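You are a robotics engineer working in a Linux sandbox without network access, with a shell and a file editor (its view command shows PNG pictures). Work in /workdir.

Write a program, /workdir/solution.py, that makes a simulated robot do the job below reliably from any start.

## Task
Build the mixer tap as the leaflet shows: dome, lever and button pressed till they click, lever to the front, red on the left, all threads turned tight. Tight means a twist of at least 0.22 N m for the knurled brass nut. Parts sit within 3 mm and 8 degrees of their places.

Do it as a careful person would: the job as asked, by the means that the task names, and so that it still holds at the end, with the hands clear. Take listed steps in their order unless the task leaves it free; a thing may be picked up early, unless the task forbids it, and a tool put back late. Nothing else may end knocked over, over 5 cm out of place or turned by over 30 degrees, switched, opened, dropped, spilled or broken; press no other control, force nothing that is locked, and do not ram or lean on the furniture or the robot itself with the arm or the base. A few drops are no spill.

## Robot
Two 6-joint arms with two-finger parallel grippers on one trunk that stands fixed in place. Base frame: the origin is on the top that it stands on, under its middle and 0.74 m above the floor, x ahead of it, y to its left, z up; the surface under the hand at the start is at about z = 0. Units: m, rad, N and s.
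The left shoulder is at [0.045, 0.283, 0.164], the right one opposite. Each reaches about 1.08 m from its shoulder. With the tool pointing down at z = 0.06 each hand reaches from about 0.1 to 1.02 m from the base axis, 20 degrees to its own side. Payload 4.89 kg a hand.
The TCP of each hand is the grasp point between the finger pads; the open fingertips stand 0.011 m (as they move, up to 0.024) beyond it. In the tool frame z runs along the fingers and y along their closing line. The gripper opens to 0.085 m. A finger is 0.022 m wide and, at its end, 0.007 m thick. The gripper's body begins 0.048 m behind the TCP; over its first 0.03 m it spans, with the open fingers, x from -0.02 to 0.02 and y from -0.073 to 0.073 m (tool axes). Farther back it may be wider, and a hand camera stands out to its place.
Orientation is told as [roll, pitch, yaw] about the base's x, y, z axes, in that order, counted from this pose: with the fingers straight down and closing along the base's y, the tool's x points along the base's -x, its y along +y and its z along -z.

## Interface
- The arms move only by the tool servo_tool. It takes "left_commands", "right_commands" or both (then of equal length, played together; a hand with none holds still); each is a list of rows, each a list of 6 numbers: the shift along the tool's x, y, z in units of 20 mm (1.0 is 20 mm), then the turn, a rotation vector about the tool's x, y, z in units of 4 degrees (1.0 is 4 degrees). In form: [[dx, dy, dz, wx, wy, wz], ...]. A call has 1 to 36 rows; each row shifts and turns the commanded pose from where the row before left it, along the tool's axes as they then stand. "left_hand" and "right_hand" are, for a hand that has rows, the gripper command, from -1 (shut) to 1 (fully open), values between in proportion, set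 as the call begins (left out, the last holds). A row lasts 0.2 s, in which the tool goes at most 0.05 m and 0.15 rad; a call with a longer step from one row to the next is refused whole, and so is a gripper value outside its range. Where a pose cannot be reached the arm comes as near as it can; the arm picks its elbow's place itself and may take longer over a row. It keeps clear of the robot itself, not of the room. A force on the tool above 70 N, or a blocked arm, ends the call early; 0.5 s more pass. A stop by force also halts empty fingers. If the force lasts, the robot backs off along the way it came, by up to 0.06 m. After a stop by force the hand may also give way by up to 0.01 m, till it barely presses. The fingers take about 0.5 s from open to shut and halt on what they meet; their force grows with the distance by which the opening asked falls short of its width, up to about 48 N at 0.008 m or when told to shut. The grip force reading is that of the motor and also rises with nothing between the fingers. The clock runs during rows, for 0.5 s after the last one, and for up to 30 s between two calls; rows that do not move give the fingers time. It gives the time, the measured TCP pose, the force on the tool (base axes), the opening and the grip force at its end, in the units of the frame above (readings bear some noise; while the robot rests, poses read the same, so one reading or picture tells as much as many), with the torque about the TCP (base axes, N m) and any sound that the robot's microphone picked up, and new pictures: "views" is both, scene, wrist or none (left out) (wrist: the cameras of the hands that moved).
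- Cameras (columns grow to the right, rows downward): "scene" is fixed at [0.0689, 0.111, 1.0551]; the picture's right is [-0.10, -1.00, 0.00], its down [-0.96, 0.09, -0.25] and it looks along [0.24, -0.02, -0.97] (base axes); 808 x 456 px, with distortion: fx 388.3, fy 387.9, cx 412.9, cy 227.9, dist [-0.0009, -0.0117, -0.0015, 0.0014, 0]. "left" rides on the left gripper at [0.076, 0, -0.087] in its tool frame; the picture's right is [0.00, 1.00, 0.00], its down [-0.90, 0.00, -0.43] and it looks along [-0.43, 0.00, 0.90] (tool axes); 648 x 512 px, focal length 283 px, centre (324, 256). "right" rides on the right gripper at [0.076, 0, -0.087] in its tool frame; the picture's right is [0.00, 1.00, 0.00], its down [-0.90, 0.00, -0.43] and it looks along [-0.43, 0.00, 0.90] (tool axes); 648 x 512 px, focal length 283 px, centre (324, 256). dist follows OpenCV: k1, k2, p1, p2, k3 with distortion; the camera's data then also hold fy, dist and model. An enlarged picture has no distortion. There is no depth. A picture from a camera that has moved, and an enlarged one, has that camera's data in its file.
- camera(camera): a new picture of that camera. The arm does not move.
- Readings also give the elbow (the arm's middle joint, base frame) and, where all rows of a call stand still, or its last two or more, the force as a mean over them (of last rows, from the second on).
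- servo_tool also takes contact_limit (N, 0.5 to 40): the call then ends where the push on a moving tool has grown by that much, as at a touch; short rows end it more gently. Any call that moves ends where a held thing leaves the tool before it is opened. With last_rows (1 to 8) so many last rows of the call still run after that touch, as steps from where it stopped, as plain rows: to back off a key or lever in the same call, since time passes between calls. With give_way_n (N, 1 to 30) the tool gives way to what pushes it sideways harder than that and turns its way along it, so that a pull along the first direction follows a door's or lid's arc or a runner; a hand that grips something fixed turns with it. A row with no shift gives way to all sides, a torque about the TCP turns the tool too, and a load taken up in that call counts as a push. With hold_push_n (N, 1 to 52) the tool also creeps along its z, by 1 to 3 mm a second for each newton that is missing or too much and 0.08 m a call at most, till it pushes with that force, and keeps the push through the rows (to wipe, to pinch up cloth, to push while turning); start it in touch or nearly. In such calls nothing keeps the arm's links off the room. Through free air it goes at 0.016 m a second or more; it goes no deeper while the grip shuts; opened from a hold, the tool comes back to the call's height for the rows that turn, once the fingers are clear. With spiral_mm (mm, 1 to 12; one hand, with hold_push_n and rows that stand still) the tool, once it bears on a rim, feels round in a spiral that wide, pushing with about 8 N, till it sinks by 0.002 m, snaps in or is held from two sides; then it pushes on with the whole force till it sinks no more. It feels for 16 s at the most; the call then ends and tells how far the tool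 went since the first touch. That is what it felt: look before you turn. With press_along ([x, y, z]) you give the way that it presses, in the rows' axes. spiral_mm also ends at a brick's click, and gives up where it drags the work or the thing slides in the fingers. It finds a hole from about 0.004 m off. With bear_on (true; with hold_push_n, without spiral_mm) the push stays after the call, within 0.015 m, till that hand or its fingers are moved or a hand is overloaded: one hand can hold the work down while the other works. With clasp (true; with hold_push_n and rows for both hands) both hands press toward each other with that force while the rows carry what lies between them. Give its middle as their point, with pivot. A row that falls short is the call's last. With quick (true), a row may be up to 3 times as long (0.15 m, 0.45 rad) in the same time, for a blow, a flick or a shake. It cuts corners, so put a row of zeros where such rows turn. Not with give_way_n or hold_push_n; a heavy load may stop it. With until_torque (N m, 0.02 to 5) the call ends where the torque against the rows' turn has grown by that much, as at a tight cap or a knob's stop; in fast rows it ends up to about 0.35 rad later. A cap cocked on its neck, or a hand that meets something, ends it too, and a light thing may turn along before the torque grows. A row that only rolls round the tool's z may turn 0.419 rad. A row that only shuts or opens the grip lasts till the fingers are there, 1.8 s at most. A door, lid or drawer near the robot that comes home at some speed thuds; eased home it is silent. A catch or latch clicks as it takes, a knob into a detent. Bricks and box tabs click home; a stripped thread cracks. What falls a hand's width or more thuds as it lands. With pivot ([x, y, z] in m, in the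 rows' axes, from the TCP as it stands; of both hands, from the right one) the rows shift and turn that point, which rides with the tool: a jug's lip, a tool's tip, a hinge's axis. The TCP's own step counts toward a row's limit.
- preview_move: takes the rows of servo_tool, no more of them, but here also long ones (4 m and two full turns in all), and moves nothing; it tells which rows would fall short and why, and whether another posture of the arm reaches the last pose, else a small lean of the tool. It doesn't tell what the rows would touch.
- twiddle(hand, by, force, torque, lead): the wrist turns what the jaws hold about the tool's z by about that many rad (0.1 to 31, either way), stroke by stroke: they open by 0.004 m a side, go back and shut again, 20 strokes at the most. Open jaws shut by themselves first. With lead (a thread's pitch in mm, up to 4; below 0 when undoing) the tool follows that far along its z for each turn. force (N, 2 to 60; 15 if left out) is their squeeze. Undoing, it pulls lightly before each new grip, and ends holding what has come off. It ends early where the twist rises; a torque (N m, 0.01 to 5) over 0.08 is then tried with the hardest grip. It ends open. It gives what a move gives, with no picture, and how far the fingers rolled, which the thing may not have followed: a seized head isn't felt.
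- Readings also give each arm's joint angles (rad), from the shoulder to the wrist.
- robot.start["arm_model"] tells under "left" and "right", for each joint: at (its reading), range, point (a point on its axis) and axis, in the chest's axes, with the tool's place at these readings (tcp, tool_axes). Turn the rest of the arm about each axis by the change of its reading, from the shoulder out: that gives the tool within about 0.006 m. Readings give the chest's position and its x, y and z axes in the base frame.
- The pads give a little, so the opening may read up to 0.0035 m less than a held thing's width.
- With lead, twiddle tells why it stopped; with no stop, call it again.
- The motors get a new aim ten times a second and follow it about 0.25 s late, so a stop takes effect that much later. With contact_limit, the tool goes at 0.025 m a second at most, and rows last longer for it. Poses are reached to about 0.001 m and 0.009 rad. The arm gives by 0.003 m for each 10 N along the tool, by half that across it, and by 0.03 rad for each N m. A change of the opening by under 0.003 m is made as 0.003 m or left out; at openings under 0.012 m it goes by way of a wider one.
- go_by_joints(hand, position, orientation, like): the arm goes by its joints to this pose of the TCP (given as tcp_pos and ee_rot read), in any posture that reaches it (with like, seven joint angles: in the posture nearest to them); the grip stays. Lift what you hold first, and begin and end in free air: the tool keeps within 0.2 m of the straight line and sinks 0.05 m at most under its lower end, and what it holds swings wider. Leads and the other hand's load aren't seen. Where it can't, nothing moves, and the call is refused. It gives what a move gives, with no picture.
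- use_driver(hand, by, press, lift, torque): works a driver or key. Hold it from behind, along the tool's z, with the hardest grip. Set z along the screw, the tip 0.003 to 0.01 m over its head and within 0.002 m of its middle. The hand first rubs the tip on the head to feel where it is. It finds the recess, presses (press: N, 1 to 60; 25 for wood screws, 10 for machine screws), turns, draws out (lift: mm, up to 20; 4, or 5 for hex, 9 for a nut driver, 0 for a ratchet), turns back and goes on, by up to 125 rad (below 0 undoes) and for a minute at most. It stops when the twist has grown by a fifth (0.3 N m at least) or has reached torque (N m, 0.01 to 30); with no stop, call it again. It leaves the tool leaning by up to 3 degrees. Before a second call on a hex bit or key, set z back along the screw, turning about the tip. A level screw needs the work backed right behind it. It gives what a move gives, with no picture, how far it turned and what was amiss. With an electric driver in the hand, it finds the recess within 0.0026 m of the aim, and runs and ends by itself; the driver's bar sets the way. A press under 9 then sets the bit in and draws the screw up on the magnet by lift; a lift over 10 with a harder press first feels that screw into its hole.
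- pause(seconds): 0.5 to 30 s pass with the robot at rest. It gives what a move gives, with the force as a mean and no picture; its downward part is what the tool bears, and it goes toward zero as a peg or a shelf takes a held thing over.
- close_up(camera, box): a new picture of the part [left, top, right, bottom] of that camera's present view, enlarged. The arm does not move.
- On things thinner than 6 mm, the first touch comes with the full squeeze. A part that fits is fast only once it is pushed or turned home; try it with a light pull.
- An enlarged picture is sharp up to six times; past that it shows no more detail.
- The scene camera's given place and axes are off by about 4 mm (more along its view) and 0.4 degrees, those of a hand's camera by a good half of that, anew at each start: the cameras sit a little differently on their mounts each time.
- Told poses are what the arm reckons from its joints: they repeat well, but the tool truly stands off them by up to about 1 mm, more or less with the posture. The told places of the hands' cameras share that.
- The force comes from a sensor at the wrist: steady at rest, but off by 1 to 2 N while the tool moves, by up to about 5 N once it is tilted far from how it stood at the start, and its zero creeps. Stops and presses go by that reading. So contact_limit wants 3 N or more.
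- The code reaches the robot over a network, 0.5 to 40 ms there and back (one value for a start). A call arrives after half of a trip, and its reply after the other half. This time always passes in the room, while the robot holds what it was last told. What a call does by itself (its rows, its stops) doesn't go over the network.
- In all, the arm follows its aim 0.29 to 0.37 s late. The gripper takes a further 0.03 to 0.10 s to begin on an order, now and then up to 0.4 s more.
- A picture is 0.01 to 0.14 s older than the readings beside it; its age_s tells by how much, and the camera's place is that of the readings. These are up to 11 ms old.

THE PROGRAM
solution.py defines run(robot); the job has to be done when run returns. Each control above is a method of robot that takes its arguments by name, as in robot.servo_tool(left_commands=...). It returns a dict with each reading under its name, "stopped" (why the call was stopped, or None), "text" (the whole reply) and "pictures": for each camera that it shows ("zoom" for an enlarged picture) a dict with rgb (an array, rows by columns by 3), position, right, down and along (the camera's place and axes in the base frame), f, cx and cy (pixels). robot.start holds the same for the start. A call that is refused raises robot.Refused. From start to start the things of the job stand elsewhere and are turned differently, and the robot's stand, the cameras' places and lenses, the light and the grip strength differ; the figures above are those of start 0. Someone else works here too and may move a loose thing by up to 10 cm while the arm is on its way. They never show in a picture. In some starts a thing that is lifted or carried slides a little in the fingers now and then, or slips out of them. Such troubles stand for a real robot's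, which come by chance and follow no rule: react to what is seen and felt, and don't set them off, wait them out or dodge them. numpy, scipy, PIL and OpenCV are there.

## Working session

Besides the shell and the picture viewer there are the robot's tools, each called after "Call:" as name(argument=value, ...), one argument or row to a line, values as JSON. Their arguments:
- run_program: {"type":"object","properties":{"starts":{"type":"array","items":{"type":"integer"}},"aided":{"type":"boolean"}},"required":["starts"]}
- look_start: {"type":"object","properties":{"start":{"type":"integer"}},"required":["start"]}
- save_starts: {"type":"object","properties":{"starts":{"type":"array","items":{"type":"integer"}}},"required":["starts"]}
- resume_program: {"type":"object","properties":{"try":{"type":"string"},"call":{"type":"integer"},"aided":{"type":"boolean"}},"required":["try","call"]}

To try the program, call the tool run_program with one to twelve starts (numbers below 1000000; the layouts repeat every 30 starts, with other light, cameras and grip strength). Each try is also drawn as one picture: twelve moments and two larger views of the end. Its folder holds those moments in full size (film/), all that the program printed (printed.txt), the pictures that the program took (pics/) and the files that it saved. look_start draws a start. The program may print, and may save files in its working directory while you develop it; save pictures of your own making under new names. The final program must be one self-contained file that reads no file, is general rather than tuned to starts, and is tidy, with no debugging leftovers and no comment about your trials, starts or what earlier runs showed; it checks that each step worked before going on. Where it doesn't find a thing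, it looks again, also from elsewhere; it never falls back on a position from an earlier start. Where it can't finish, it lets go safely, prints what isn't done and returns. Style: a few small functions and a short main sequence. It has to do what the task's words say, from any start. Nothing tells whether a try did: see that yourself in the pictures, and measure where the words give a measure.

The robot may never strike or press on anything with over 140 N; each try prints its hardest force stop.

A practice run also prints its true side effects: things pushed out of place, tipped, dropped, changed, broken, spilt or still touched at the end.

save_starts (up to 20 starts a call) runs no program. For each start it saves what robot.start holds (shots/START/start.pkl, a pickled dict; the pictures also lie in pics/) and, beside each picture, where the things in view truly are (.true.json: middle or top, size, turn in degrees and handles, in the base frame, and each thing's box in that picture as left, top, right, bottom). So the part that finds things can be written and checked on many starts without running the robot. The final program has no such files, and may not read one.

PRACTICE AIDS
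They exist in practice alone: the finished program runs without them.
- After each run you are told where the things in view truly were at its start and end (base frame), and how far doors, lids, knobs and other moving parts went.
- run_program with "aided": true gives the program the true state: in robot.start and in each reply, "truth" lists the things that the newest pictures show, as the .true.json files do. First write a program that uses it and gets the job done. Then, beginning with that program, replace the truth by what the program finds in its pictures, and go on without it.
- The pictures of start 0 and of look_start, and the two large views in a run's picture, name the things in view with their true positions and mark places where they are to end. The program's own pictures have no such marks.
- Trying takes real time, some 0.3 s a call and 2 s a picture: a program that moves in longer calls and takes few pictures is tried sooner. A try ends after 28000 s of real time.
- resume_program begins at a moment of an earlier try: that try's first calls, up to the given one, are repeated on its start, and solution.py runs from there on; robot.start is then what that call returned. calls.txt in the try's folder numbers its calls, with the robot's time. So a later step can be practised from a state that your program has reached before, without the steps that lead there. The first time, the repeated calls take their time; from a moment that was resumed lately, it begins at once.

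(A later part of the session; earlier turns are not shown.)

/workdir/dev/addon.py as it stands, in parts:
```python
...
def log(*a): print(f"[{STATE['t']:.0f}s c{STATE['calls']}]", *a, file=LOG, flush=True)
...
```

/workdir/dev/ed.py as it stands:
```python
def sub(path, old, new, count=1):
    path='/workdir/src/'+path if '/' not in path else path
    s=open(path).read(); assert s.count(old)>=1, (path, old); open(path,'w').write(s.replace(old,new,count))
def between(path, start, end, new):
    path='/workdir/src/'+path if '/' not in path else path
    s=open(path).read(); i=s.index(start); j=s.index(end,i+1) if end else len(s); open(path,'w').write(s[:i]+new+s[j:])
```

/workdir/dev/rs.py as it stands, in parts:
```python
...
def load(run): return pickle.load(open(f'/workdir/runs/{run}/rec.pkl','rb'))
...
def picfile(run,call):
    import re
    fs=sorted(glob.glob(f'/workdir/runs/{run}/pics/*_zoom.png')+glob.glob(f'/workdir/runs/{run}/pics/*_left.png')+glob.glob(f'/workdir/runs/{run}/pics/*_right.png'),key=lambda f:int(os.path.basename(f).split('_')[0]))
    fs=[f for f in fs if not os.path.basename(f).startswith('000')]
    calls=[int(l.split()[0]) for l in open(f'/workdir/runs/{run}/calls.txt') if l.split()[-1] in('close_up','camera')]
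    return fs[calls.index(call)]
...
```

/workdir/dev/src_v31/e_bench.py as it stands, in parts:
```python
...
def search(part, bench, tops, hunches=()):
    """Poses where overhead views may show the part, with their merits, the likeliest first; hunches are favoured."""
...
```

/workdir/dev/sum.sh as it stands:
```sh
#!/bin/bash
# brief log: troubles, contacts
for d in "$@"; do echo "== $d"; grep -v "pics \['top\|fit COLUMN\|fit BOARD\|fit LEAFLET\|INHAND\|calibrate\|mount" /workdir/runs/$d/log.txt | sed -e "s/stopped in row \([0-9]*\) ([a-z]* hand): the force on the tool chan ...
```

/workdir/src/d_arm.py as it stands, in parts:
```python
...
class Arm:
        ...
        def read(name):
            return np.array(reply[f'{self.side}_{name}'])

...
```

Call:
run_program(
  starts=[31,32,34,35,36,68],
  aided=false,
)

```text
start 31: the program ran to its end; ended at 636 s after 354 calls; force stops 0; side effects: none; picture: runs/033_start31/film.png
truly, at the start (base frame, m): tap base ring middle [0.255, 0.205, 0.026], turned -90.0 degrees; glide ring middle [0.25, 0.325, 0.029], turned -90.0 degrees; tap spout middle [0.386, 0.235, 0.049], turned -90.0 degrees; glide ring middle [0.34, 0.325, 0.029], turned -90.0 degrees; tap cartridge middle [0.199, -0.158, 0.046], turned -120.0 degrees; knurled brass nut middle [0.35, -0.08, 0.026], turned -90.0 degrees; tap dome middle [0.445, -0.08, 0.032], turned -90.0 degrees; tap lever middle [0.404, -0.185, 0.038], turned -90.0 degrees; hot and cold button middle [0.255, -0.175, 0.029], turned -90.0 degrees; tap leaflet middle [0.639, -0.008, 0.133], turned -91.0 degrees; tap body middle [0.385, 0.07, 0.072], turned -90.0 degrees
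truly, at the end (base frame, m): tap base ring middle [0.385, 0.07, 0.058], turned -90.0 degrees; glide ring middle [0.385, 0.07, 0.113], turned -90.0 degrees; tap spout middle [0.318, 0.07, 0.1], turned -90.0 degrees; glide ring middle [0.385, 0.07, 0.065], turned -90.0 degrees; tap dome middle [0.385, 0.07, 0.129], turned -90.0 degrees; tap lever middle [0.349, 0.07, 0.163], turned -90.0 degrees; hot and cold button middle [0.385, 0.07, 0.171], turned -90.0 degrees; tap body middle [0.385, 0.07, 0.072], turned -90.0 degrees; tap kit board middle [0.34, 0.07, 0.023], turned -90.0 degrees
The tap is built.

start 32: the program ran to its end; ended at 703 s after 402 calls; force stops 0; side effects: none; picture: runs/033_start32/film.png
truly, at the start (base frame, m): tap base ring middle [0.255, 0.155, 0.026], turned -90.0 degrees; glide ring middle [0.25, 0.275, 0.029], turned -90.0 degrees; tap spout middle [0.386, 0.185, 0.049], turned -90.0 degrees; glide ring middle [0.34, 0.275, 0.029], turned -90.0 degrees; tap cartridge middle [0.23, 0.076, 0.046], turned -111.0 degrees; knurled brass nut middle [0.35, -0.13, 0.026], turned -90.0 degrees; tap dome middle [0.445, -0.13, 0.032], turned -90.0 degrees; tap lever middle [0.404, -0.235, 0.038], turned -90.0 degrees; hot and cold button middle [0.255, -0.225, 0.029], turned -90.0 degrees; tap leaflet middle [0.645, -0.065, 0.133], turned -95.0 degrees; tap body middle [0.385, 0.02, 0.072], turned -90.0 degrees; tap kit board middle [0.34, 0.02, 0.023], turned -90.0 degrees
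truly, at the end (base frame, m): tap base ring middle [0.385, 0.019, 0.058], turned -90.0 degrees; glide ring middle [0.385, 0.019, 0.113], turned -90.0 degrees; tap spout middle [0.319, 0.019, 0.1], turned -90.0 degrees; glide ring middle [0.385, 0.019, 0.065], turned -90.0 degrees; tap dome middle [0.385, 0.02, 0.129], turned -90.0 degrees; tap lever middle [0.349, 0.019, 0.163], turned -89.0 degrees; hot and cold button middle [0.385, 0.02, 0.171], turned -89.0 degrees; tap leaflet middle [0.645, -0.065, 0.133], turned -95.0 degrees; tap body middle [0.385, 0.02, 0.072], turned -90.0 degrees
nut: it slipped out of the fingers
The tap is built.

start 34: the program ran to its end; ended at 609 s after 359 calls; force stops 0; side effects: none; picture: runs/033_start34/film.png
truly, at the start (base frame, m): tap base ring middle [0.205, 0.205, 0.026], turned -90.0 degrees; glide ring middle [0.2, 0.325, 0.029], turned -90.0 degrees; tap spout middle [0.336, 0.235, 0.049], turned -90.0 degrees; glide ring middle [0.29, 0.325, 0.029], turned -90.0 degrees; tap cartridge middle [0.22, -0.017, 0.046], turned 131.0 degrees; knurled brass nut middle [0.3, -0.08, 0.026], turned -90.0 degrees; tap dome middle [0.395, -0.08, 0.032], turned -90.0 degrees; tap lever middle [0.354, -0.185, 0.038], turned -90.0 degrees; hot and cold button middle [0.205, -0.175, 0.029], turned -90.0 degrees; tap leaflet middle [0.581, 0.124, 0.133], turned -83.0 degrees; tap body middle [0.335, 0.07, 0.072], turned -90.0 degrees; tap kit board middle [0.29, 0.07, 0.023], turned -90.0 degrees
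truly, at the end (base frame, m): tap base ring middle [0.335, 0.07, 0.058], turned -90.0 degrees; tap spout middle [0.268, 0.07, 0.1], turned -90.0 degrees; tap dome middle [0.335, 0.07, 0.129], turned -96.0 degrees; tap lever middle [0.299, 0.069, 0.163], turned -88.0 degrees; hot and cold button middle [0.335, 0.07, 0.171], turned -88.0 degrees; tap leaflet middle [0.581, 0.124, 0.133], turned -83.0 degrees; tap body middle [0.335, 0.07, 0.072], turned -90.0 degrees
upper glide ring: it lies differently than it seemed
The tap is built.

start 35: the program ran to its end; ended at 728 s after 404 calls; force stops 0; side effects: none; picture: runs/033_start35/film.png
truly, at the start (base frame, m): tap base ring middle [0.255, 0.155, 0.026], turned -90.0 degrees; glide ring middle [0.25, 0.275, 0.029], turned -90.0 degrees; tap spout middle [0.386, 0.185, 0.049], turned -90.0 degrees; glide ring middle [0.34, 0.275, 0.029], turned -90.0 degrees; tap cartridge middle [0.198, -0.072, 0.046], turned -16.0 degrees; knurled brass nut middle [0.35, -0.13, 0.026], turned -90.0 degrees; tap dome middle [0.445, -0.13, 0.032], turned -90.0 degrees; tap lever middle [0.404, -0.235, 0.038], turned -90.0 degrees; hot and cold button middle [0.255, -0.225, 0.029], turned -90.0 degrees; tap leaflet middle [0.639, 0.104, 0.133], turned -84.0 degrees; tap body middle [0.385, 0.02, 0.072], turned -90.0 degrees; tap kit board middle [0.34, 0.02, 0.023], turned -90.0 degrees
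truly, at the end (base frame, m): tap base ring middle [0.385, 0.02, 0.058], turned -90.0 degrees; glide ring middle [0.385, 0.02, 0.113], turned -90.0 degrees; tap spout middle [0.319, 0.02, 0.1], turned -90.0 degrees; glide ring middle [0.385, 0.02, 0.065], turned -89.0 degrees; tap dome middle [0.385, 0.02, 0.129], turned -95.0 degrees; tap lever middle [0.349, 0.02, 0.163], turned -90.0 degrees; hot and cold button middle [0.385, 0.02, 0.171], turned -90.0 degrees; tap leaflet middle [0.639, 0.104, 0.133], turned -84.0 degrees; tap body middle [0.385, 0.02, 0.072], turned -90.0 degrees
cartridge: the fingers missed it
The tap is built.

start 36: the program ran to its end; ended at 834 s after 439 calls; force stops 0; side effects: none; picture: runs/033_start36/film.png
truly, at the start (base frame, m): tap base ring middle [0.205, 0.105, 0.026], turned -90.0 degrees; glide ring middle [0.2, 0.225, 0.029], turned -90.0 degrees; tap spout middle [0.134, -0.131, 0.032], turned -16.0 degrees; glide ring middle [0.29, 0.225, 0.029], turned -90.0 degrees; tap cartridge middle [0.185, 0.024, 0.046], turned 113.0 degrees; knurled brass nut middle [0.3, -0.18, 0.026], turned -90.0 degrees; tap dome middle [0.395, -0.18, 0.032], turned -90.0 degrees; tap lever middle [0.354, -0.285, 0.038], turned -90.0 degrees; hot and cold button middle [0.205, -0.275, 0.029], turned -90.0 degrees; tap leaflet middle [0.573, -0.071, 0.133], turned -89.0 degrees; tap body middle [0.335, -0.03, 0.072], turned -90.0 degrees; tap kit board middle [0.29, -0.03, 0.023], turned -90.0 degrees
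truly, at the end (base frame, m): tap base ring middle [0.335, -0.03, 0.058], turned -90.0 degrees; glide ring middle [0.335, -0.03, 0.113], turned -90.0 degrees; tap spout middle [0.269, -0.03, 0.1], turned -90.0 degrees; glide ring middle [0.335, -0.03, 0.065], turned -90.0 degrees; tap dome middle [0.335, -0.03, 0.129], turned -84.0 degrees; tap lever middle [0.299, -0.029, 0.163], turned -91.0 degrees; hot and cold button middle [0.335, -0.03, 0.171], turned -91.0 degrees; tap leaflet middle [0.573, -0.071, 0.133], turned -89.0 degrees; tap body middle [0.335, -0.03, 0.072], turned -90.0 degrees
spout: it slipped out of the fingers
lever: it slipped out of the fingers
The tap is built.

start 68: the program ran to its end; ended at 837 s after 398 calls; force stops 0; side effects: none; picture: runs/033_start68/film.png
truly, at the start (base frame, m): tap base ring middle [0.155, 0.105, 0.026], turned -90.0 degrees; glide ring middle [0.15, 0.225, 0.029], turned -90.0 degrees; tap spout middle [0.286, 0.135, 0.049], turned -90.0 degrees; glide ring middle [0.24, 0.225, 0.029], turned -90.0 degrees; tap cartridge middle [0.095, -0.162, 0.046], turned 113.0 degrees; knurled brass nut middle [0.25, -0.18, 0.026], turned -90.0 degrees; tap dome middle [0.345, -0.18, 0.032], turned -90.0 degrees; tap lever middle [0.304, -0.285, 0.038], turned -90.0 degrees; tap leaflet middle [0.556, -0.101, 0.133], turned -88.0 degrees; tap body middle [0.285, -0.03, 0.072], turned -90.0 degrees
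truly, at the end (base frame, m): tap base ring middle [0.285, -0.03, 0.058], turned -90.0 degrees; glide ring middle [0.285, -0.03, 0.113], turned -90.0 degrees; tap spout middle [0.218, -0.031, 0.1], turned -89.0 degrees; glide ring middle [0.285, -0.03, 0.065], turned -88.0 degrees; tap dome middle [0.285, -0.03, 0.129], turned -90.0 degrees; tap lever middle [0.249, -0.031, 0.163], turned -89.0 degrees; hot and cold button middle [0.285, -0.03, 0.171], turned -88.0 degrees; tap leaflet middle [0.556, -0.101, 0.133], turned -88.0 degrees
button: it is not where it was
The tap is built.
```

```bash
cd /workdir; dev/sum.sh 033_start35 | grep -B6 -A14 "fingers missed" | head -24| cut -c1-170;  dev/sum.sh 033_start68 | grep -B7 -A8 "not where" | cut -c1-170; dev/sum.sh 033_start68 | grep "search" | cut -c1-150;  dev/sum.sh 033_start34 | grep -B2 "lies diff" | cut -c1-170
```

```text
[277s c173] fit cartridge q=0.97 d=[ 3.2 -0.95 2.57] dr=[-2.52 0.84 -4.96] mid [198.45 -71.66 46.1 ] yaw 74.3 tilt 0.2 pics [173]
[277s c173] fit cartridge q=0.97 d=[ 3.2 -0.97 2.62] dr=[-2.52 0.83 -4.97] mid [198.45 -71.68 46.15] yaw 74.3 tilt 0.2 pics [173]
[277s c174] fit cartridge q=0.98 d=[-0.09 -0.03 -0.1 ] dr=[0.01 0.01 0.05] mid [198.37 -71.68 46. ] yaw 74.4 tilt 0.2 pics [174]
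[277s c174] fit cartridge q=0.97 d=[-0.09 -0.03 -0.1 ] dr=[0.01 0.01 0.05] mid [198.37 -71.68 46. ] yaw 74.4 tilt 0.2 pics [174]
[277s c175] take right cartridge grasp [-0. 0. 70.5] r[ 0. -0. 0.] open 21 b=True
[286s c177] {lim: 8} [198.8 -70.1 85.4] F [0.5, 0.4, 0.9] w 20.8 []
[290s c180] TROUBLE in take the fingers missed it
[290s c180] TROUBLE in pick_up the fingers missed it
[290s c180] find cartridge
[290s c180] survey
[303s c202] search cartridge mid [272.2 -54.5 44.8] yaw 0 tilt 1 0.62/999 0.19/999 0.08/999 0.04/999 0.00/999 -0.02/999 -0.03/999 TRUE 12s
[342s c208] identify cartridge q=0.89 mid [273.5 -55.7 46.5] yaw 74 tilt 0 [205, 208] 18s
[342s c208] pick_up cartridge
[378s c211] fit cartridge q=0.98 d=[-0.1 0.12 0.14] dr=[ 0.19 -0.01 0.35] mid [273.51 -55.61 46.63] yaw 74.0 tilt 0.2 pics [211]
[378s c211] fit cartridge q=0.98 d=[-0.1 0.12 0.14] dr=[ 0.19 -0.01 0.35] mid [273.51 -55.61 46.63] yaw 74.0 tilt 0.2 pics [211]
[378s c212] take right cartridge grasp [-0. 0. 70.5] r[ 0. -0. 0.] open 21 b=True
[384s c214] {lim: 8} [273.8 -54.2 85.5] F [0.3, 0.7, 1.2] w 21.3 []
[385s c215] -> held [ 0.12 -0.18 69.97] r[0.25 0.05 0.21] w 8.8 lean 0
[387s c216] put_on right
[398s c224] {lim: 7} [386.8 19.6 193.8] F [0.1, 1.3, 0.5] w 8.8 []
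[401s c225] {lim: 18} [386.7 20. 182.6] F [0.6, 1.4, -1.1] w 8.8 ["TOUCH8
[404s c228] inspect right cartridge
[538s c286] fit lever q=0.59 d=[ 0.34 -0.7 -2.47] dr=[ 0.26 -0.51 0.05] mid [249.43 -30.73 161.79] yaw 0.3 tilt 0.6 pics [285, 286]
[538s c286] -> proud -0.76
[538s c286] pick_up button
[577s c291] fit button q=-0.03 d=[-2.83 -0.79 0.28] dr=[ 1.04 -0.66 -1.01] mid [679.07 322.3 12.17] yaw 172.5 tilt 68.0 pics [291]
[577s c291] fit button q=0.03 d=[-9.49 -0.99 -2.46] dr=[-9.63 -1.56 7.19] mid [672.31 321.51 10.58] yaw 175.5 tilt 57.4 pics [291]
[577s c292] fit button q=-0.01 d=[-0.22 2.24 -0.38] dr=[ 1.05 -0.46 -0.01] mid [672.16 323.81 10.09] yaw 175.1 tilt 58.4 pics [292]
[577s c292] fit button q=-0.02 d=[ 0.31 2.4 -3.84] dr=[-6.37 -3.28 6.23] mid [672.98 323.43 7.37] yaw 176.5 tilt 51.0 pics [292]
[577s c292] TROUBLE in pick_up it is not where it was
[577s c292] find button
[577s c292] survey
[594s c312] search button mid [683.9 322.9 6.3] yaw 168 tilt 71 0.44/999 0.38/999 0.11/999 0.03/999 0.02/999 0.00/999 0.00/999 TRUE 8s
[633s c320] identify button q=0.15 mid [687.9 339. -1.3] yaw -90 tilt 83 [317, 320] 20s
[666s c326] identify button q=0.15 mid [681.7 341.6 9.7] yaw 90 tilt 82 [323, 326] 20s
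[701s c334] identify button q=0.15 mid [ 686.6 -530.1 -1.1] yaw -90 tilt 85 [331, 334] 20s
[736s c341] identify button q=0.59 mid [ 155. -275.1 28.5] yaw -0 tilt 0 [337, 341] 19s
[736s c341] pick_up button
[77s c59] search cartridge mid [ 93.1 -162.1 48.8] yaw 19 tilt 0 0.69/999 0.33/999 0.20/999 0.19/999 0.17/999 0.10/999 0.06/999 TRUE 8s
[77s c59] search button mid [681.7 322.9 11.9] yaw 173 tilt 68 0.51/999 0.44/999 0.33/999 0.18/999 0.07/999 0.05/999 0.04/999 TRUE 8s
[594s c312] search button mid [683.9 322.9 6.3] yaw 168 tilt 71 0.44/999 0.38/999 0.11/999 0.03/999 0.02/999 0.00/999 0.00/999 TRUE 8s
[207s c136] fit upper glide ring q=0.78 d=[0.63 0.13 0.29] dr=[-0.49 -0.76 -0. ] mid [200.29 324.77 29.4 ] yaw 0.1 tilt 0.9 pics [136]
[207s c137] preview_move {} ["left hand would fall short: row 3 (row 3: the arm would meet the robot's body; short by 0.006 m and 0.0 rad; no clear posture reaches the la
[207s c137] TROUBLE in pick_up it lies differently than it seemed
```

```bash
cd /workdir && ls runs/033_start68/top*; grep -a "fit button" runs/033_start68/log.txt | head -3 | cut -c1-200; python - <<'E'
import cv2,glob,numpy as np
fs=sorted(glob.glob('/workdir/runs/033_start68/top*.png'),key=lambda f:int(f.split('top')[-1][:-4]))
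ims=[cv2.imread(f) for f in fs[:4]]
row=np.hstack([cv2.resize(im,None,fx=.32,fy=.32,interpolation=cv2.INTER_AREA) for im in ims])
row2=np.hstack([cv2.resize(im[880:1120,180:420],(320,320)) for im in ims])
cv2.imwrite('/tmp/m.png',np.vstack([row,row2]))
E
```

```text
runs/033_start68/top295.png
runs/033_start68/top306.png
runs/033_start68/top379.png
runs/033_start68/top390.png
runs/033_start68/top42.png
runs/033_start68/top53.png
[77s c59]   fit button q=0.35  d=[0.45 1.59 2.48] dr=[-0.09  0.06 -0.11] mid [ 154.68 -273.42   31.55] yaw -0.3 tilt 0.1  pics ['top42', 'top53']
[77s c59]   fit button q=0.40  d=[0.21 0.13 0.05] dr=[-0.58  0.62 -0.03] mid [681.79 323.05  11.98] yaw 173.5 tilt 67.1  pics ['top42', 'top53']
[577s c291]   fit button q=-0.03  d=[-2.83 -0.79  0.28] dr=[ 1.04 -0.66 -1.01] mid [679.07 322.3   12.17] yaw 172.5 tilt 68.0  pics [291]
```

View /tmp/m.png

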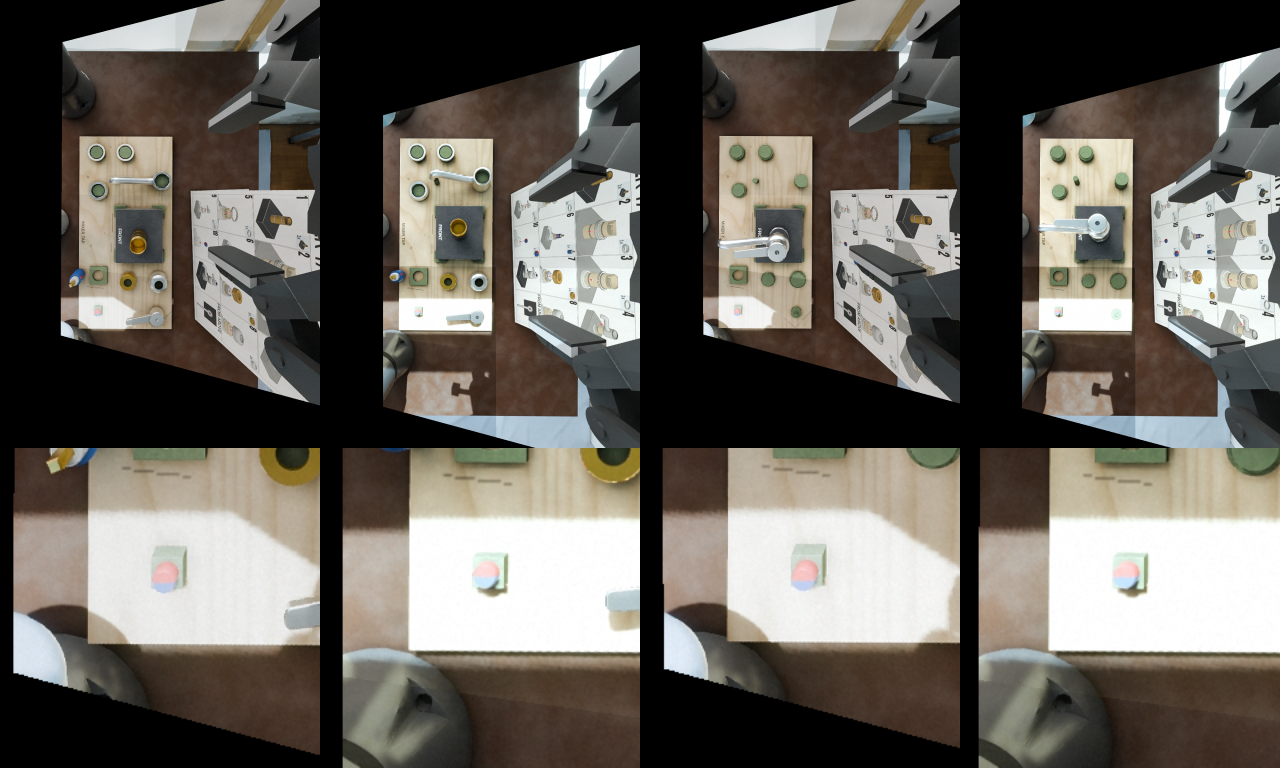

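```bash
cd /workdir && cat dev/eng.py | head -20; cat > /tmp/p.py <<'E'
exec(open('/workdir/dev/rs.py').read())
run='033_start68'; R=load(run); ims=[]
def maps(rgb,new):
    r,g,b=cv2.split(cv2.GaussianBlur(rgb.astype(np.float32)+8,(0,0),1.0))
    if not new: return np.clip((b-np.maximum(r,.8*g))/b*4-.8,0,1),np.clip((r-np.maximum(g,b))/r*5-1.4,0,1)
    room=550-np.max([r,g,b],0)-np.min([r,g,b],0)
    return np.clip((b-np.maximum(r,.8*g))/np.minimum(b,room)*4-.8,0,1),np.clip((r-np.maximum(g,b))/np.minimum(r,room)*5-1.4,0,1)
pics=[cv2.imread(f'/workdir/runs/{run}/top53.png')[600:1200,150:750,::-1]]+[cv2.imread(picfile(run,c))[...,::-1] for c in (337,341)]
calls=[r['views'][0]['call'] for r in R if r['kind']=='fit_part' and r['name']=='button'][-4:]
print(calls); pics+=[cv2.imread(picfile(run,c))[...,::-1] for c in (calls[0],)]
rows=[]
for p in pics:
    p=cv2.resize(p,(300,240)); row=[p]
    for new in (0,1):
        b,r=maps(p,new); row.append(np.uint8(np.dstack([r,0*r,b])*255))
    rows.append(np.hstack(row))
print(pics[0][375+13-0,155],pics[0][388+4,155], pics[0][380,155])
cv2.imwrite('/tmp/m.png',np.vstack(rows)[...,::-1])
E
python /tmp/p.py; grep -a "fit button" runs/033_start68/log.txt | tail -7 | cut -c1-150
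```

```text
import pickle,sys,time,glob,json
for f in sorted(glob.glob('/workdir/src/[a-e]_*.py')): exec(open(f).read())
np.set_printoptions(suppress=True,linewidth=200,precision=2)
def told(p): 
    R=np.array([p['right'],p['down'],p['along']]).T
    return pose(p['position'],Rotation.from_matrix(R).as_matrix())
def draw(view,things,others=(),scale=1,col=(255,0,255)):
    im=cv2.cvtColor(view.rgb,cv2.COLOR_RGB2BGR); im=cv2.resize(im,None,fx=scale,fy=scale,interpolation=cv2.INTER_CUBIC)
    for s,T in things:
        o=Outline(s,T,view,[t for t in things if t[1] is not T]+list(others))
        if not len(o.points): continue
        for u,v in (view.project(apply(T,o.points))+0.5)*scale-0.5: cv2.circle(im,(int(round(u*8)),int(round(v*8))),9,col,-1,cv2.LINE_AA,3)
    return im
def mont(ims,out,cols,h=None):
    if h: ims=[cv2.resize(im,(int(im.shape[1]*h/im.shape[0]),h),interpolation=cv2.INTER_AREA) for im in ims]
    H=max(i.shape[0] for i in ims); w=max(i.shape[1] for i in ims)
    ims=[np.pad(i,((0,H-i.shape[0]),(0,w-i.shape[1]),(0,0))) for i in ims]
    while len(ims)%cols: ims.append(np.zeros_like(ims[0]))
    cv2.imwrite(out,np.vstack([np.hstack(ims[i:i+cols]) for i in range(0,len(ims),cols)]))
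def label(im,t):
[344, 344, 352, 352]
[146 138 110] [254 255 251] [202 233 254]
[779s c352]   fit button q=0.85 INHAND d=[-0.61 -0.54 -0.19] dr=[-0.94  4.24  2.61] at [-12.76   0.16  30.01] pics [352]
[779s c352]   fit button q=0.92 INHAND d=[ 0.74  0.   -1.29] dr=[-0.95  7.28  3.12] at [-11.42   0.7   28.91] pics [352]
[793s c364]   fit button q=0.84  d=[ 0.43 -0.29  0.57] dr=[-0.17 -0.18  0.9 ] mid [285.22 -30.06 171.65] yaw 1.7 tilt 0.2  pics [364]
[793s c364]   fit button q=0.84  d=[ 0.39 -0.32 -1.36] dr=[-0.17 -0.15  0.89] mid [285.18 -30.09 171.71] yaw 1.7 tilt 0.2  pics [364]
[793s c364]   fit button q=0.83  d=[ 0.37 -0.35 -3.31] dr=[-0.17 -0.19  0.89] mid [285.15 -30.12 171.76] yaw 1.7 tilt 0.3  pics [364]
[805s c374]   fit button q=0.81  d=[ 0.4  -0.38 -0.1 ] dr=[-0.37 -0.16  0.07] mid [285.19 -30.13 170.98] yaw 1.8 tilt 0.4  pics [374]
[805s c374]   fit button q=0.81  d=[ 0.36 -0.42 -2.04] dr=[-0.38 -0.13  0.08] mid [285.15 -30.16 171.04] yaw 1.8 tilt 0.4  pics [374]
```

View /tmp/m.png

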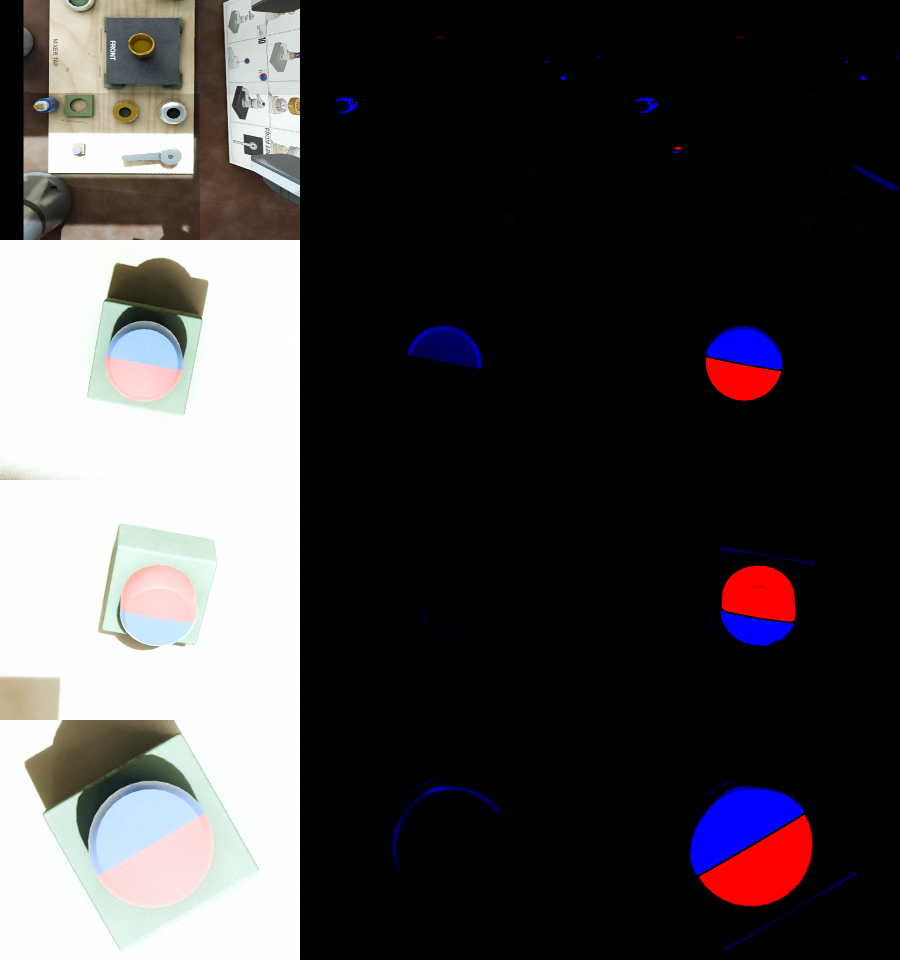

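```bash
cd /workdir && cat > /tmp/e.py <<'E'
exec(open('/workdir/dev/ed.py').read())
between('c_vision.py','        self.colours = dict(','    def project','''        room = 580 - np.max([r, g, b], 0) - np.min([r, g, b], 0)    # colours pale towards white in sunlight
        self.colours = dict(blue=np.clip((b - np.maximum(r, 0.8 * g)) / np.minimum(b, room) * 4 - 0.8, 0, 1),
                            red=np.clip((r - np.maximum(g, b)) / np.minimum(r, room) * 5 - 1.4, 0, 1))

''')
E
python /tmp/e.py; dev/mk.sh
```

```text
1623 solution.py
```

Call:
run_program(
  starts=[37,39,42,43,45,46],
  aided=false,
)

```text
start 37: the program ran to its end; ended at 604 s after 352 calls; force stops 0; side effects: none; picture: runs/034_start37/film.png
truly, at the start (base frame, m): tap base ring middle [0.255, 0.105, 0.026], turned -90.0 degrees; glide ring middle [0.25, 0.225, 0.029], turned -90.0 degrees; tap spout middle [0.386, 0.135, 0.049], turned -90.0 degrees; glide ring middle [0.34, 0.225, 0.029], turned -90.0 degrees; tap cartridge middle [0.306, -0.265, 0.046], turned 134.0 degrees; knurled brass nut middle [0.35, -0.18, 0.026], turned -90.0 degrees; tap dome middle [0.445, -0.18, 0.032], turned -90.0 degrees; tap lever middle [0.404, -0.285, 0.038], turned -90.0 degrees; hot and cold button middle [0.255, -0.275, 0.029], turned -90.0 degrees; tap leaflet middle [0.631, 0.038, 0.133], turned -85.0 degrees; tap body middle [0.385, -0.03, 0.072], turned -90.0 degrees; tap kit board middle [0.34, -0.03, 0.023], turned -90.0 degrees
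truly, at the end (base frame, m): tap base ring middle [0.385, -0.03, 0.058], turned -90.0 degrees; glide ring middle [0.385, -0.03, 0.113], turned -93.0 degrees; tap spout middle [0.318, -0.03, 0.1], turned -90.0 degrees; glide ring middle [0.385, -0.03, 0.065], turned -91.0 degrees; tap dome middle [0.385, -0.03, 0.129], turned -90.0 degrees; tap lever middle [0.349, -0.03, 0.163], turned -89.0 degrees; hot and cold button middle [0.385, -0.03, 0.171], turned -89.0 degrees; tap leaflet middle [0.631, 0.038, 0.133], turned -85.0 degrees; tap body middle [0.385, -0.03, 0.072], turned -90.0 degrees
The tap is built.

start 39: the program ran to its end; ended at 599 s after 352 calls; force stops 0; side effects: none; picture: runs/034_start39/film.png
truly, at the start (base frame, m): tap base ring middle [0.205, 0.155, 0.026], turned -90.0 degrees; glide ring middle [0.2, 0.275, 0.029], turned -90.0 degrees; tap spout middle [0.336, 0.185, 0.049], turned -90.0 degrees; glide ring middle [0.29, 0.275, 0.029], turned -90.0 degrees; tap cartridge middle [0.149, -0.203, 0.046], turned -43.0 degrees; knurled brass nut middle [0.3, -0.13, 0.026], turned -90.0 degrees; tap dome middle [0.395, -0.13, 0.032], turned -90.0 degrees; tap lever middle [0.354, -0.235, 0.038], turned -90.0 degrees; hot and cold button middle [0.205, -0.225, 0.029], turned -90.0 degrees; tap leaflet middle [0.589, 0.015, 0.133], turned -92.0 degrees; tap body middle [0.335, 0.02, 0.072], turned -90.0 degrees; tap kit board middle [0.29, 0.02, 0.023], turned -90.0 degrees
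truly, at the end (base frame, m): tap base ring middle [0.335, 0.02, 0.058], turned -91.0 degrees; glide ring middle [0.335, 0.019, 0.113], turned -90.0 degrees; tap spout middle [0.268, 0.019, 0.1], turned -90.0 degrees; glide ring middle [0.335, 0.02, 0.065], turned -90.0 degrees; tap dome middle [0.335, 0.02, 0.129], turned -90.0 degrees; tap lever middle [0.298, 0.02, 0.163], turned -90.0 degrees; hot and cold button middle [0.335, 0.02, 0.171], turned -90.0 degrees; tap leaflet middle [0.589, 0.015, 0.133], turned -92.0 degrees
The tap is built.

start 42: the program ran to its end; ended at 906 s after 501 calls; force stops 0; side effects: none; picture: runs/034_start42/film.png
truly, at the start (base frame, m): tap base ring middle [0.205, 0.105, 0.026], turned -90.0 degrees; glide ring middle [0.2, 0.225, 0.029], turned -90.0 degrees; tap spout middle [0.336, 0.135, 0.049], turned -90.0 degrees; glide ring middle [0.29, 0.225, 0.029], turned -90.0 degrees; tap cartridge middle [0.161, -0.063, 0.046], turned -1.0 degrees; knurled brass nut middle [0.3, -0.18, 0.026], turned -90.0 degrees; tap dome middle [0.395, -0.18, 0.032], turned -90.0 degrees; tap lever middle [0.354, -0.285, 0.038], turned -90.0 degrees; hot and cold button middle [0.205, -0.275, 0.029], turned -90.0 degrees; tap leaflet middle [0.574, -0.113, 0.133], turned -85.0 degrees; tap body middle [0.335, -0.03, 0.072], turned -90.0 degrees; tap kit board middle [0.29, -0.03, 0.023], turned -90.0 degrees
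truly, at the end (base frame, m): tap base ring middle [0.335, -0.03, 0.058], turned -90.0 degrees; glide ring middle [0.335, -0.03, 0.113], turned -93.0 degrees; tap spout middle [0.269, -0.03, 0.1], turned -90.0 degrees; glide ring middle [0.335, -0.03, 0.065], turned -90.0 degrees; tap dome middle [0.335, -0.03, 0.129], turned -90.0 degrees; tap lever middle [0.299, -0.029, 0.163], turned -90.0 degrees; hot and cold button middle [0.335, -0.03, 0.171], turned -90.0 degrees; tap leaflet middle [0.574, -0.113, 0.133], turned -85.0 degrees; tap body middle [0.335, -0.03, 0.072], turned -90.0 degrees
spout: it slipped out of the fingers
cartridge: it slipped out of the fingers
cartridge: it lies differently than it seemed
The tap is built.

start 43: the program ran to its end; ended at 746 s after 404 calls; force stops 0; side effects: none; picture: runs/034_start43/film.png
truly, at the start (base frame, m): tap base ring middle [0.205, 0.155, 0.026], turned -90.0 degrees; glide ring middle [0.2, 0.275, 0.029], turned -90.0 degrees; tap spout middle [0.336, 0.185, 0.049], turned -90.0 degrees; glide ring middle [0.29, 0.275, 0.029], turned -90.0 degrees; tap cartridge middle [0.086, -0.14, 0.018], turned 87.0 degrees; knurled brass nut middle [0.3, -0.13, 0.026], turned -90.0 degrees; tap dome middle [0.395, -0.13, 0.032], turned -90.0 degrees; tap lever middle [0.354, -0.235, 0.038], turned -90.0 degrees; hot and cold button middle [0.205, -0.225, 0.029], turned -90.0 degrees; tap leaflet middle [0.554, -0.041, 0.133], turned -90.0 degrees; tap body middle [0.335, 0.02, 0.072], turned -90.0 degrees; tap kit board middle [0.29, 0.02, 0.023], turned -90.0 degrees
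truly, at the end (base frame, m): tap base ring middle [0.335, 0.02, 0.058], turned -90.0 degrees; tap spout middle [0.268, 0.018, 0.1], turned -88.0 degrees; glide ring middle [0.335, 0.02, 0.065], turned -88.0 degrees; tap dome middle [0.335, 0.02, 0.129], turned -90.0 degrees; tap lever middle [0.299, 0.019, 0.163], turned -89.0 degrees; hot and cold button middle [0.335, 0.02, 0.171], turned -89.0 degrees; tap leaflet middle [0.554, -0.041, 0.133], turned -90.0 degrees
The tap is built.

start 45: the program ran to its end; ended at 647 s after 362 calls; force stops 0; side effects: none; picture: runs/034_start45/film.png
truly, at the start (base frame, m): tap base ring middle [0.255, 0.155, 0.026], turned -90.0 degrees; glide ring middle [0.25, 0.275, 0.029], turned -90.0 degrees; tap spout middle [0.386, 0.185, 0.049], turned -90.0 degrees; glide ring middle [0.34, 0.275, 0.029], turned -90.0 degrees; tap cartridge middle [0.48, -0.337, 0.017], turned -3.0 degrees; knurled brass nut middle [0.35, -0.13, 0.026], turned -90.0 degrees; tap dome middle [0.445, -0.13, 0.032], turned -90.0 degrees; tap lever middle [0.404, -0.235, 0.038], turned -90.0 degrees; hot and cold button middle [0.255, -0.225, 0.029], turned -90.0 degrees; tap leaflet middle [0.651, 0.11, 0.133], turned -89.0 degrees; tap body middle [0.385, 0.02, 0.072], turned -90.0 degrees; tap kit board middle [0.34, 0.02, 0.023], turned -90.0 degrees
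truly, at the end (base frame, m): tap base ring middle [0.385, 0.02, 0.058], turned -90.0 degrees; glide ring middle [0.385, 0.02, 0.113], turned -90.0 degrees; tap spout middle [0.318, 0.019, 0.1], turned -90.0 degrees; glide ring middle [0.385, 0.02, 0.065], turned -91.0 degrees; tap dome middle [0.385, 0.02, 0.129], turned -88.0 degrees; tap lever middle [0.349, 0.019, 0.163], turned -90.0 degrees; hot and cold button middle [0.385, 0.02, 0.172], turned -90.0 degrees; tap leaflet middle [0.651, 0.11, 0.133], turned -89.0 degrees; tap body middle [0.385, 0.02, 0.072], turned -90.0 degrees
The tap is built.

start 46: the program ran to its end; ended at 632 s after 374 calls; force stops 0; side effects: none; picture: runs/034_start46/film.png
truly, at the start (base frame, m): tap base ring middle [0.205, 0.155, 0.026], turned -90.0 degrees; glide ring middle [0.2, 0.275, 0.029], turned -90.0 degrees; tap spout middle [0.336, 0.185, 0.049], turned -90.0 degrees; glide ring middle [0.29, 0.275, 0.029], turned -90.0 degrees; tap cartridge middle [0.079, -0.16, 0.017], turned 90.0 degrees; knurled brass nut middle [0.3, -0.13, 0.026], turned -90.0 degrees; tap dome middle [0.395, -0.13, 0.032], turned -90.0 degrees; tap lever middle [0.354, -0.235, 0.038], turned -90.0 degrees; hot and cold button middle [0.205, -0.225, 0.029], turned -90.0 degrees; tap leaflet middle [0.589, 0.008, 0.133], turned -85.0 degrees
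truly, at the end (base frame, m): tap base ring middle [0.335, 0.02, 0.058], turned -90.0 degrees; tap spout middle [0.268, 0.019, 0.1], turned -89.0 degrees; glide ring middle [0.335, 0.02, 0.065], turned -90.0 degrees; tap dome middle [0.335, 0.02, 0.129], turned -90.0 degrees; tap lever middle [0.299, 0.02, 0.163], turned -89.0 degrees; hot and cold button middle [0.335, 0.02, 0.171], turned -89.0 degrees; tap leaflet middle [0.589, 0.008, 0.133], turned -85.0 degrees
cartridge: it lies differently than it seemed
The tap is built.
```

```bash
cd /workdir; dev/sum.sh 034_start45 | sed -n '/put_on/h;/pick_up button/,/check_spout/p' | cut -c1-200; echo; for d in runs/03[1-4]_*; do echo -n "$d snaps: "; grep -ac "snap" $d/log.txt | tr '\n' ' '; grep -a "twiddle" $d/log.txt | tail -1 | cut -c60-260; done
```

```text
[563s c303] pick_up button
[572s c306] fit button q=1.02 d=[ 1.57 -0.41 0.12] dr=[ 0.35 -0.29 0.3 ] mid [ 254.89 -224.91 28.87] yaw -0.1 tilt 0.5 pics [306]
[572s c306] fit button q=1.02 d=[ 1.57 -0.41 0.12] dr=[ 0.35 -0.3 0.3 ] mid [ 254.89 -224.92 28.87] yaw -0.1 tilt 0.5 pics [306]
[572s c307] take right button grasp [-0. -0. 31.] r[ 0. -0. 45.] open 30 b=True
[579s c309] {lim: 8} [ 255. -225.3 52.8] F [-0.5, -0.2, 0.6] w 30.4 []
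[580s c310] -> held [ 0.03 0.36 30.94] r[-0.01 0.07 45.27] w 18.1 lean 1
[581s c311] put_on right
[585s c316] fit lever q=0.65 d=[-0.3 -0.58 0.3 ] dr=[ 0.34 -0. 0.28] mid [349.08 19.31 162.54] yaw -0.1 tilt 0.3 pics [315, 316]
[593s c320] {lim: 7} [385.4 19.2 196.3] F [-0.3, -0.3, 3.2] w 18.1 []
[594s c321] {lim: 18} [385.3 19.3 196. ] F [-0.5, -2.0, 16.4] w 18.1 []
[596s c323] {} [385.2 19.3 196.3] F [-0.4, -0.2, 0.4] w 26.5 ['heard: snap']
[599s c325] inspect right button
[601s c328] fit button q=0.82 d=[ 0.09 -0.09 0.75] dr=[-0.12 -0.13 0.37] mid [385.03 19.85 171.5 ] yaw 0.4 tilt 0.2 pics [328]
[601s c328] fit button q=0.82 d=[ 0.07 -0.11 -1.22] dr=[-0.11 -0.12 0.36] mid [385.01 19.84 171.53] yaw 0.4 tilt 0.2 pics [328]
[601s c328] -> proud 0.75
[601s c328] press right button
[606s c332] {lim: 5} [385.3 19.9 203.4] F [-0.3, -0.5, 1.8] w 0.0 ["TOUCH5
[609s c333] {push: 20} [385.3 20. 203.1] F [-3.1, -3.1, 19.6] w 0.0 []
[611s c335] inspect right button
[613s c338] fit button q=0.85 d=[ 0.01 -0.09 0.85] dr=[-0.2 -0.24 -0.05] mid [384.94 19.86 171.6 ] yaw 0.4 tilt 0.3 pics [338]
[613s c338] fit button q=0.85 d=[-0.02 -0.11 -1.1 ] dr=[-0.19 -0.24 -0.05] mid [384.91 19.84 171.64] yaw 0.4 tilt 0.3 pics [338]
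[613s c338] -> proud 0.85
[613s c338] check_spout

runs/031_start14 snaps: 3 , -0.1] w 74.0 ['fingers rolled: 7.086', 'strokes: 5', 'stopped: the twist at the wrist rose to the torque asked for']
runs/031_start19 snaps: 3  0.1] w 73.5 ['fingers rolled: 7.173', 'strokes: 5', 'stopped: the twist at the wrist rose to the torque asked for']
runs/031_start21 snaps: 3 , 0.6] w 73.6 ['fingers rolled: 7.086', 'strokes: 5', 'stopped: the twist at the wrist rose to the torque asked for']
runs/031_start22 snaps: 3  1.4] w 74.0 ['fingers rolled: 7.103', 'strokes: 5', 'stopped: the twist at the wrist rose to the torque asked for']
runs/031_start23 snaps: 3 3, -0.4] w 73.7 ['fingers rolled: 7.086', 'strokes: 5', 'stopped: the twist at the wrist rose to the torque asked for']
runs/031_start27 snaps: 3 , 0.2] w 74.5 ['fingers rolled: 7.173', 'strokes: 5', 'stopped: the twist at the wrist rose to the torque asked for']
runs/032_start17 snaps: 3 , -0.1] w 73.9 ['fingers rolled: 6.685', 'strokes: 5', 'stopped: the twist at the wrist rose to the torque asked for']
runs/032_start20 snaps: 3 , -0.3] w 74.0 ['fingers rolled: 7.069', 'strokes: 5', 'stopped: the twist at the wrist rose to the torque asked for']
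runs/032_start25 snaps: 3 , -0.6] w 73.6 ['fingers rolled: 7.086', 'strokes: 5', 'stopped: the twist at the wrist rose to the torque asked for']
runs/032_start29 snaps: 3  -0.4] w 73.5 ['fingers rolled: 7.086', 'strokes: 5', 'stopped: the twist at the wrist rose to the torque asked for']
runs/032_start30 snaps: 3  -0.1] w 73.3 ['fingers rolled: 7.069', 'strokes: 5', 'stopped: the twist at the wrist rose to the torque asked for']
runs/032_start40 snaps: 3 , 0.2] w 74.0 ['fingers rolled: 6.667', 'strokes: 5', 'stopped: the twist at the wrist rose to the torque asked for']
runs/033_start31 snaps: 3  -0.1] w 73.9 ['fingers rolled: 7.051', 'strokes: 5', 'stopped: the twist at the wrist rose to the torque asked for']
runs/033_start32 snaps: 3 5, 0.1] w 73.2 ['fingers rolled: 7.069', 'strokes: 5', 'stopped: the twist at the wrist rose to the torque asked for']
runs/033_start34 snaps: 3 , -0.4] w 74.0 ['fingers rolled: 6.72', 'strokes: 5', 'stopped: the twist at the wrist rose to the torque asked for']
runs/033_start35 snaps: 3 , 0.7] w 74.0 ['fingers rolled: 6.667', 'strokes: 5', 'stopped: the twist at the wrist rose to the torque asked for']
runs/033_start36 snaps: 3 , 0.8] w 73.9 ['fingers rolled: 6.824', 'strokes: 5', 'stopped: the twist at the wrist rose to the torque asked for']
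runs/033_start68 snaps: 3 , 0.8] w 74.0 ['fingers rolled: 6.702', 'strokes: 5', 'stopped: the twist at the wrist rose to the torque asked for']
runs/034_start37 snaps: 3 , -0.1] w 73.9 ['fingers rolled: 6.859', 'strokes: 5', 'stopped: the twist at the wrist rose to the torque asked for']
runs/034_start39 snaps: 3 , 0.3] w 74.1 ['fingers rolled: 6.702', 'strokes: 5', 'stopped: the twist at the wrist rose to the torque asked for']
runs/034_start42 snaps: 3  -1.3] w 73.9 ['fingers rolled: 6.789', 'strokes: 5', 'stopped: the twist at the wrist rose to the torque asked for']
runs/034_start43 snaps: 3 , 0.1] w 73.9 ['fingers rolled: 6.772', 'strokes: 5', 'stopped: the twist at the wrist rose to the torque asked for']
runs/034_start45 snaps: 3 5, 0.3] w 74.1 ['fingers rolled: 7.051', 'strokes: 5', 'stopped: the twist at the wrist rose to the torque asked for']
runs/034_start46 snaps: 3  0.0] w 73.9 ['fingers rolled: 6.685', 'strokes: 5', 'stopped: the twist at the wrist rose to the torque asked for']
```

```bash
cd /workdir && cat > dev/snaps.py <<'E'
import sys,re,glob
for d in sorted(sum((glob.glob('/workdir/runs/'+a) for a in sys.argv[2:]),[])):
    L=open(d+'/log.txt',errors='ignore').read().split('\n'); cur=None; out=[]
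    for l in L:
        m=re.search(r'\] take \w+ (.*?) grasp',l)
        if m: cur=m.group(1); out=[] if cur==sys.argv[1] else out
        if 'pick_up' in l and sys.argv[1] not in l: cur=None
        if cur!=sys.argv[1]: continue
        m=re.search(r"servo_tool \{(.*?)\} \[(.*?)\] F \[(.*?)\] w",l)
        if m and "'contact_limit': 8" not in l: out.append(re.sub(r"[' :a-z_]",'',m.group(1)).replace(',','/')+f"@{float(m.group(2).split()[2]):.1f}F{float(m.group(3).split(',')[2]):.0f}"+('*SNAP*' if 'snap' in l else ''))
        if '-> proud' in l: out.append('p='+l.split()[-1])
    print(d.split('/')[-1],' '.join(out))
E
python dev/snaps.py button '03[1-4]_*'
```

```text
031_start14 
031_start19 
031_start21 
031_start22 
031_start23 
031_start27 
032_start17 
032_start20 
032_start25 
032_start29 
032_start30 
032_start40 
033_start31 
033_start32 
033_start34 
033_start35 
033_start36 
033_start68 
034_start37 
034_start39 
034_start42 
034_start43 
034_start45 
034_start46 
```

```bash
cd /workdir && grep -a "take right button" runs/034_start45/log.txt | cut -c1-100; sed -i 's/take \\w+ (.\*?) grasp/take \\w+ (.*?) +grasp/' dev/snaps.py && python dev/snaps.py button '03[1-4]_*'
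```

```text
[572s c307] take right button  grasp [-0. -0. 31.] r[ 0. -0. 45.] open 30 b=True
031_start14 7@195.8F0 18@195.8F0 p=1.01 5@203.4F2 20@202.9F19 35@202.0F36*SNAP* p=0.29
031_start19 7@196.7F3 18@195.8F13*SNAP* p=0.01 5@202.2F1 20@201.9F20 p=0.07
031_start21 7@196.2F5 18@196.2F5 p=1.06 5@203.3F2 20@201.8F18*SNAP* p=-0.17
031_start22 7@195.2F2 p=1.28 5@203.3F2 20@202.8F19 35@201.6F34*SNAP* p=0.08
031_start23 7@196.3F4 18@196.1F16 p=0.95 5@203.6F1 20@201.9F21*SNAP* p=-0.15
031_start27 7@195.9F1 18@195.9F3 p=1.22 5@203.7F1 20@203.2F20 35@202.0F35*SNAP* p=-0.01
032_start17 7@196.2F3 18@196.0F14 p=0.72 5@203.5F1 20@202.0F19*SNAP* p=-0.02
032_start20 7@196.1F4 18@196.1F5 p=1.41 5@203.9F1 20@203.4F20 35@202.2F36*SNAP* p=0.35
032_start25 7@196.2F4 18@195.9F16 p=1.1 5@203.7F2 20@202.3F19*SNAP* p=0.11
032_start29 7@196.5F3 18@196.4F14 p=0.91 5@203.3F2 20@202.9F19 35@201.7F35*SNAP* p=-0.17
032_start30 7@196.6F3 18@196.4F15 p=1.13 5@203.5F2 20@202.9F19 35@201.7F36*SNAP* p=-0.34
032_start40 7@195.3F3 p=1.25 5@203.8F1 20@202.2F19*SNAP* p=0.4
033_start31 7@196.7F3 18@196.5F14 p=0.78 5@203.6F1 20@202.1F21*SNAP* p=-0.05
033_start32 7@196.6F3 18@196.6F2 p=0.79 5@203.4F1 20@202.0F21*SNAP* p=0.25
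033_start34 7@196.3F3 18@196.0F12 p=0.81 5@203.5F1 20@201.8F19*SNAP* p=-0.46
033_start35 7@197.1F2 18@195.7F15*SNAP* p=0.08 5@202.4F2 20@202.1F20 p=-0.18
033_start36 7@197.5F4 p=1.0 5@203.4F2 20@202.9F20 35@201.7F36*SNAP* p=-0.33
033_start68 7@197.8F0 p=0.57 5@203.5F2 20@201.9F19*SNAP* p=-0.04
034_start37 7@195.4F2 18@195.4F3 p=0.96 5@203.3F1 20@201.8F19*SNAP* p=-0.11
034_start39 7@195.2F4 p=1.38 5@203.5F1 20@201.9F19*SNAP* p=0.3
034_start42 7@197.5F4 18@197.5F4 p=0.62 5@203.5F0 20@203.0F20 35@201.8F34*SNAP* p=-0.05
034_start43 7@197.3F-0 18@196.4F-0 p=0.86 5@203.8F1 20@203.3F20 35@202.2F36*SNAP* p=0.24
034_start45 7@196.3F3 18@196.0F16 @196.3F0*SNAP* p=0.75 5@203.4F2 20@203.1F20 p=0.85
034_start46 7@196.4F2 18@196.2F15 p=1.08 5@203.3F1 20@201.7F20*SNAP* p=-0.17
```

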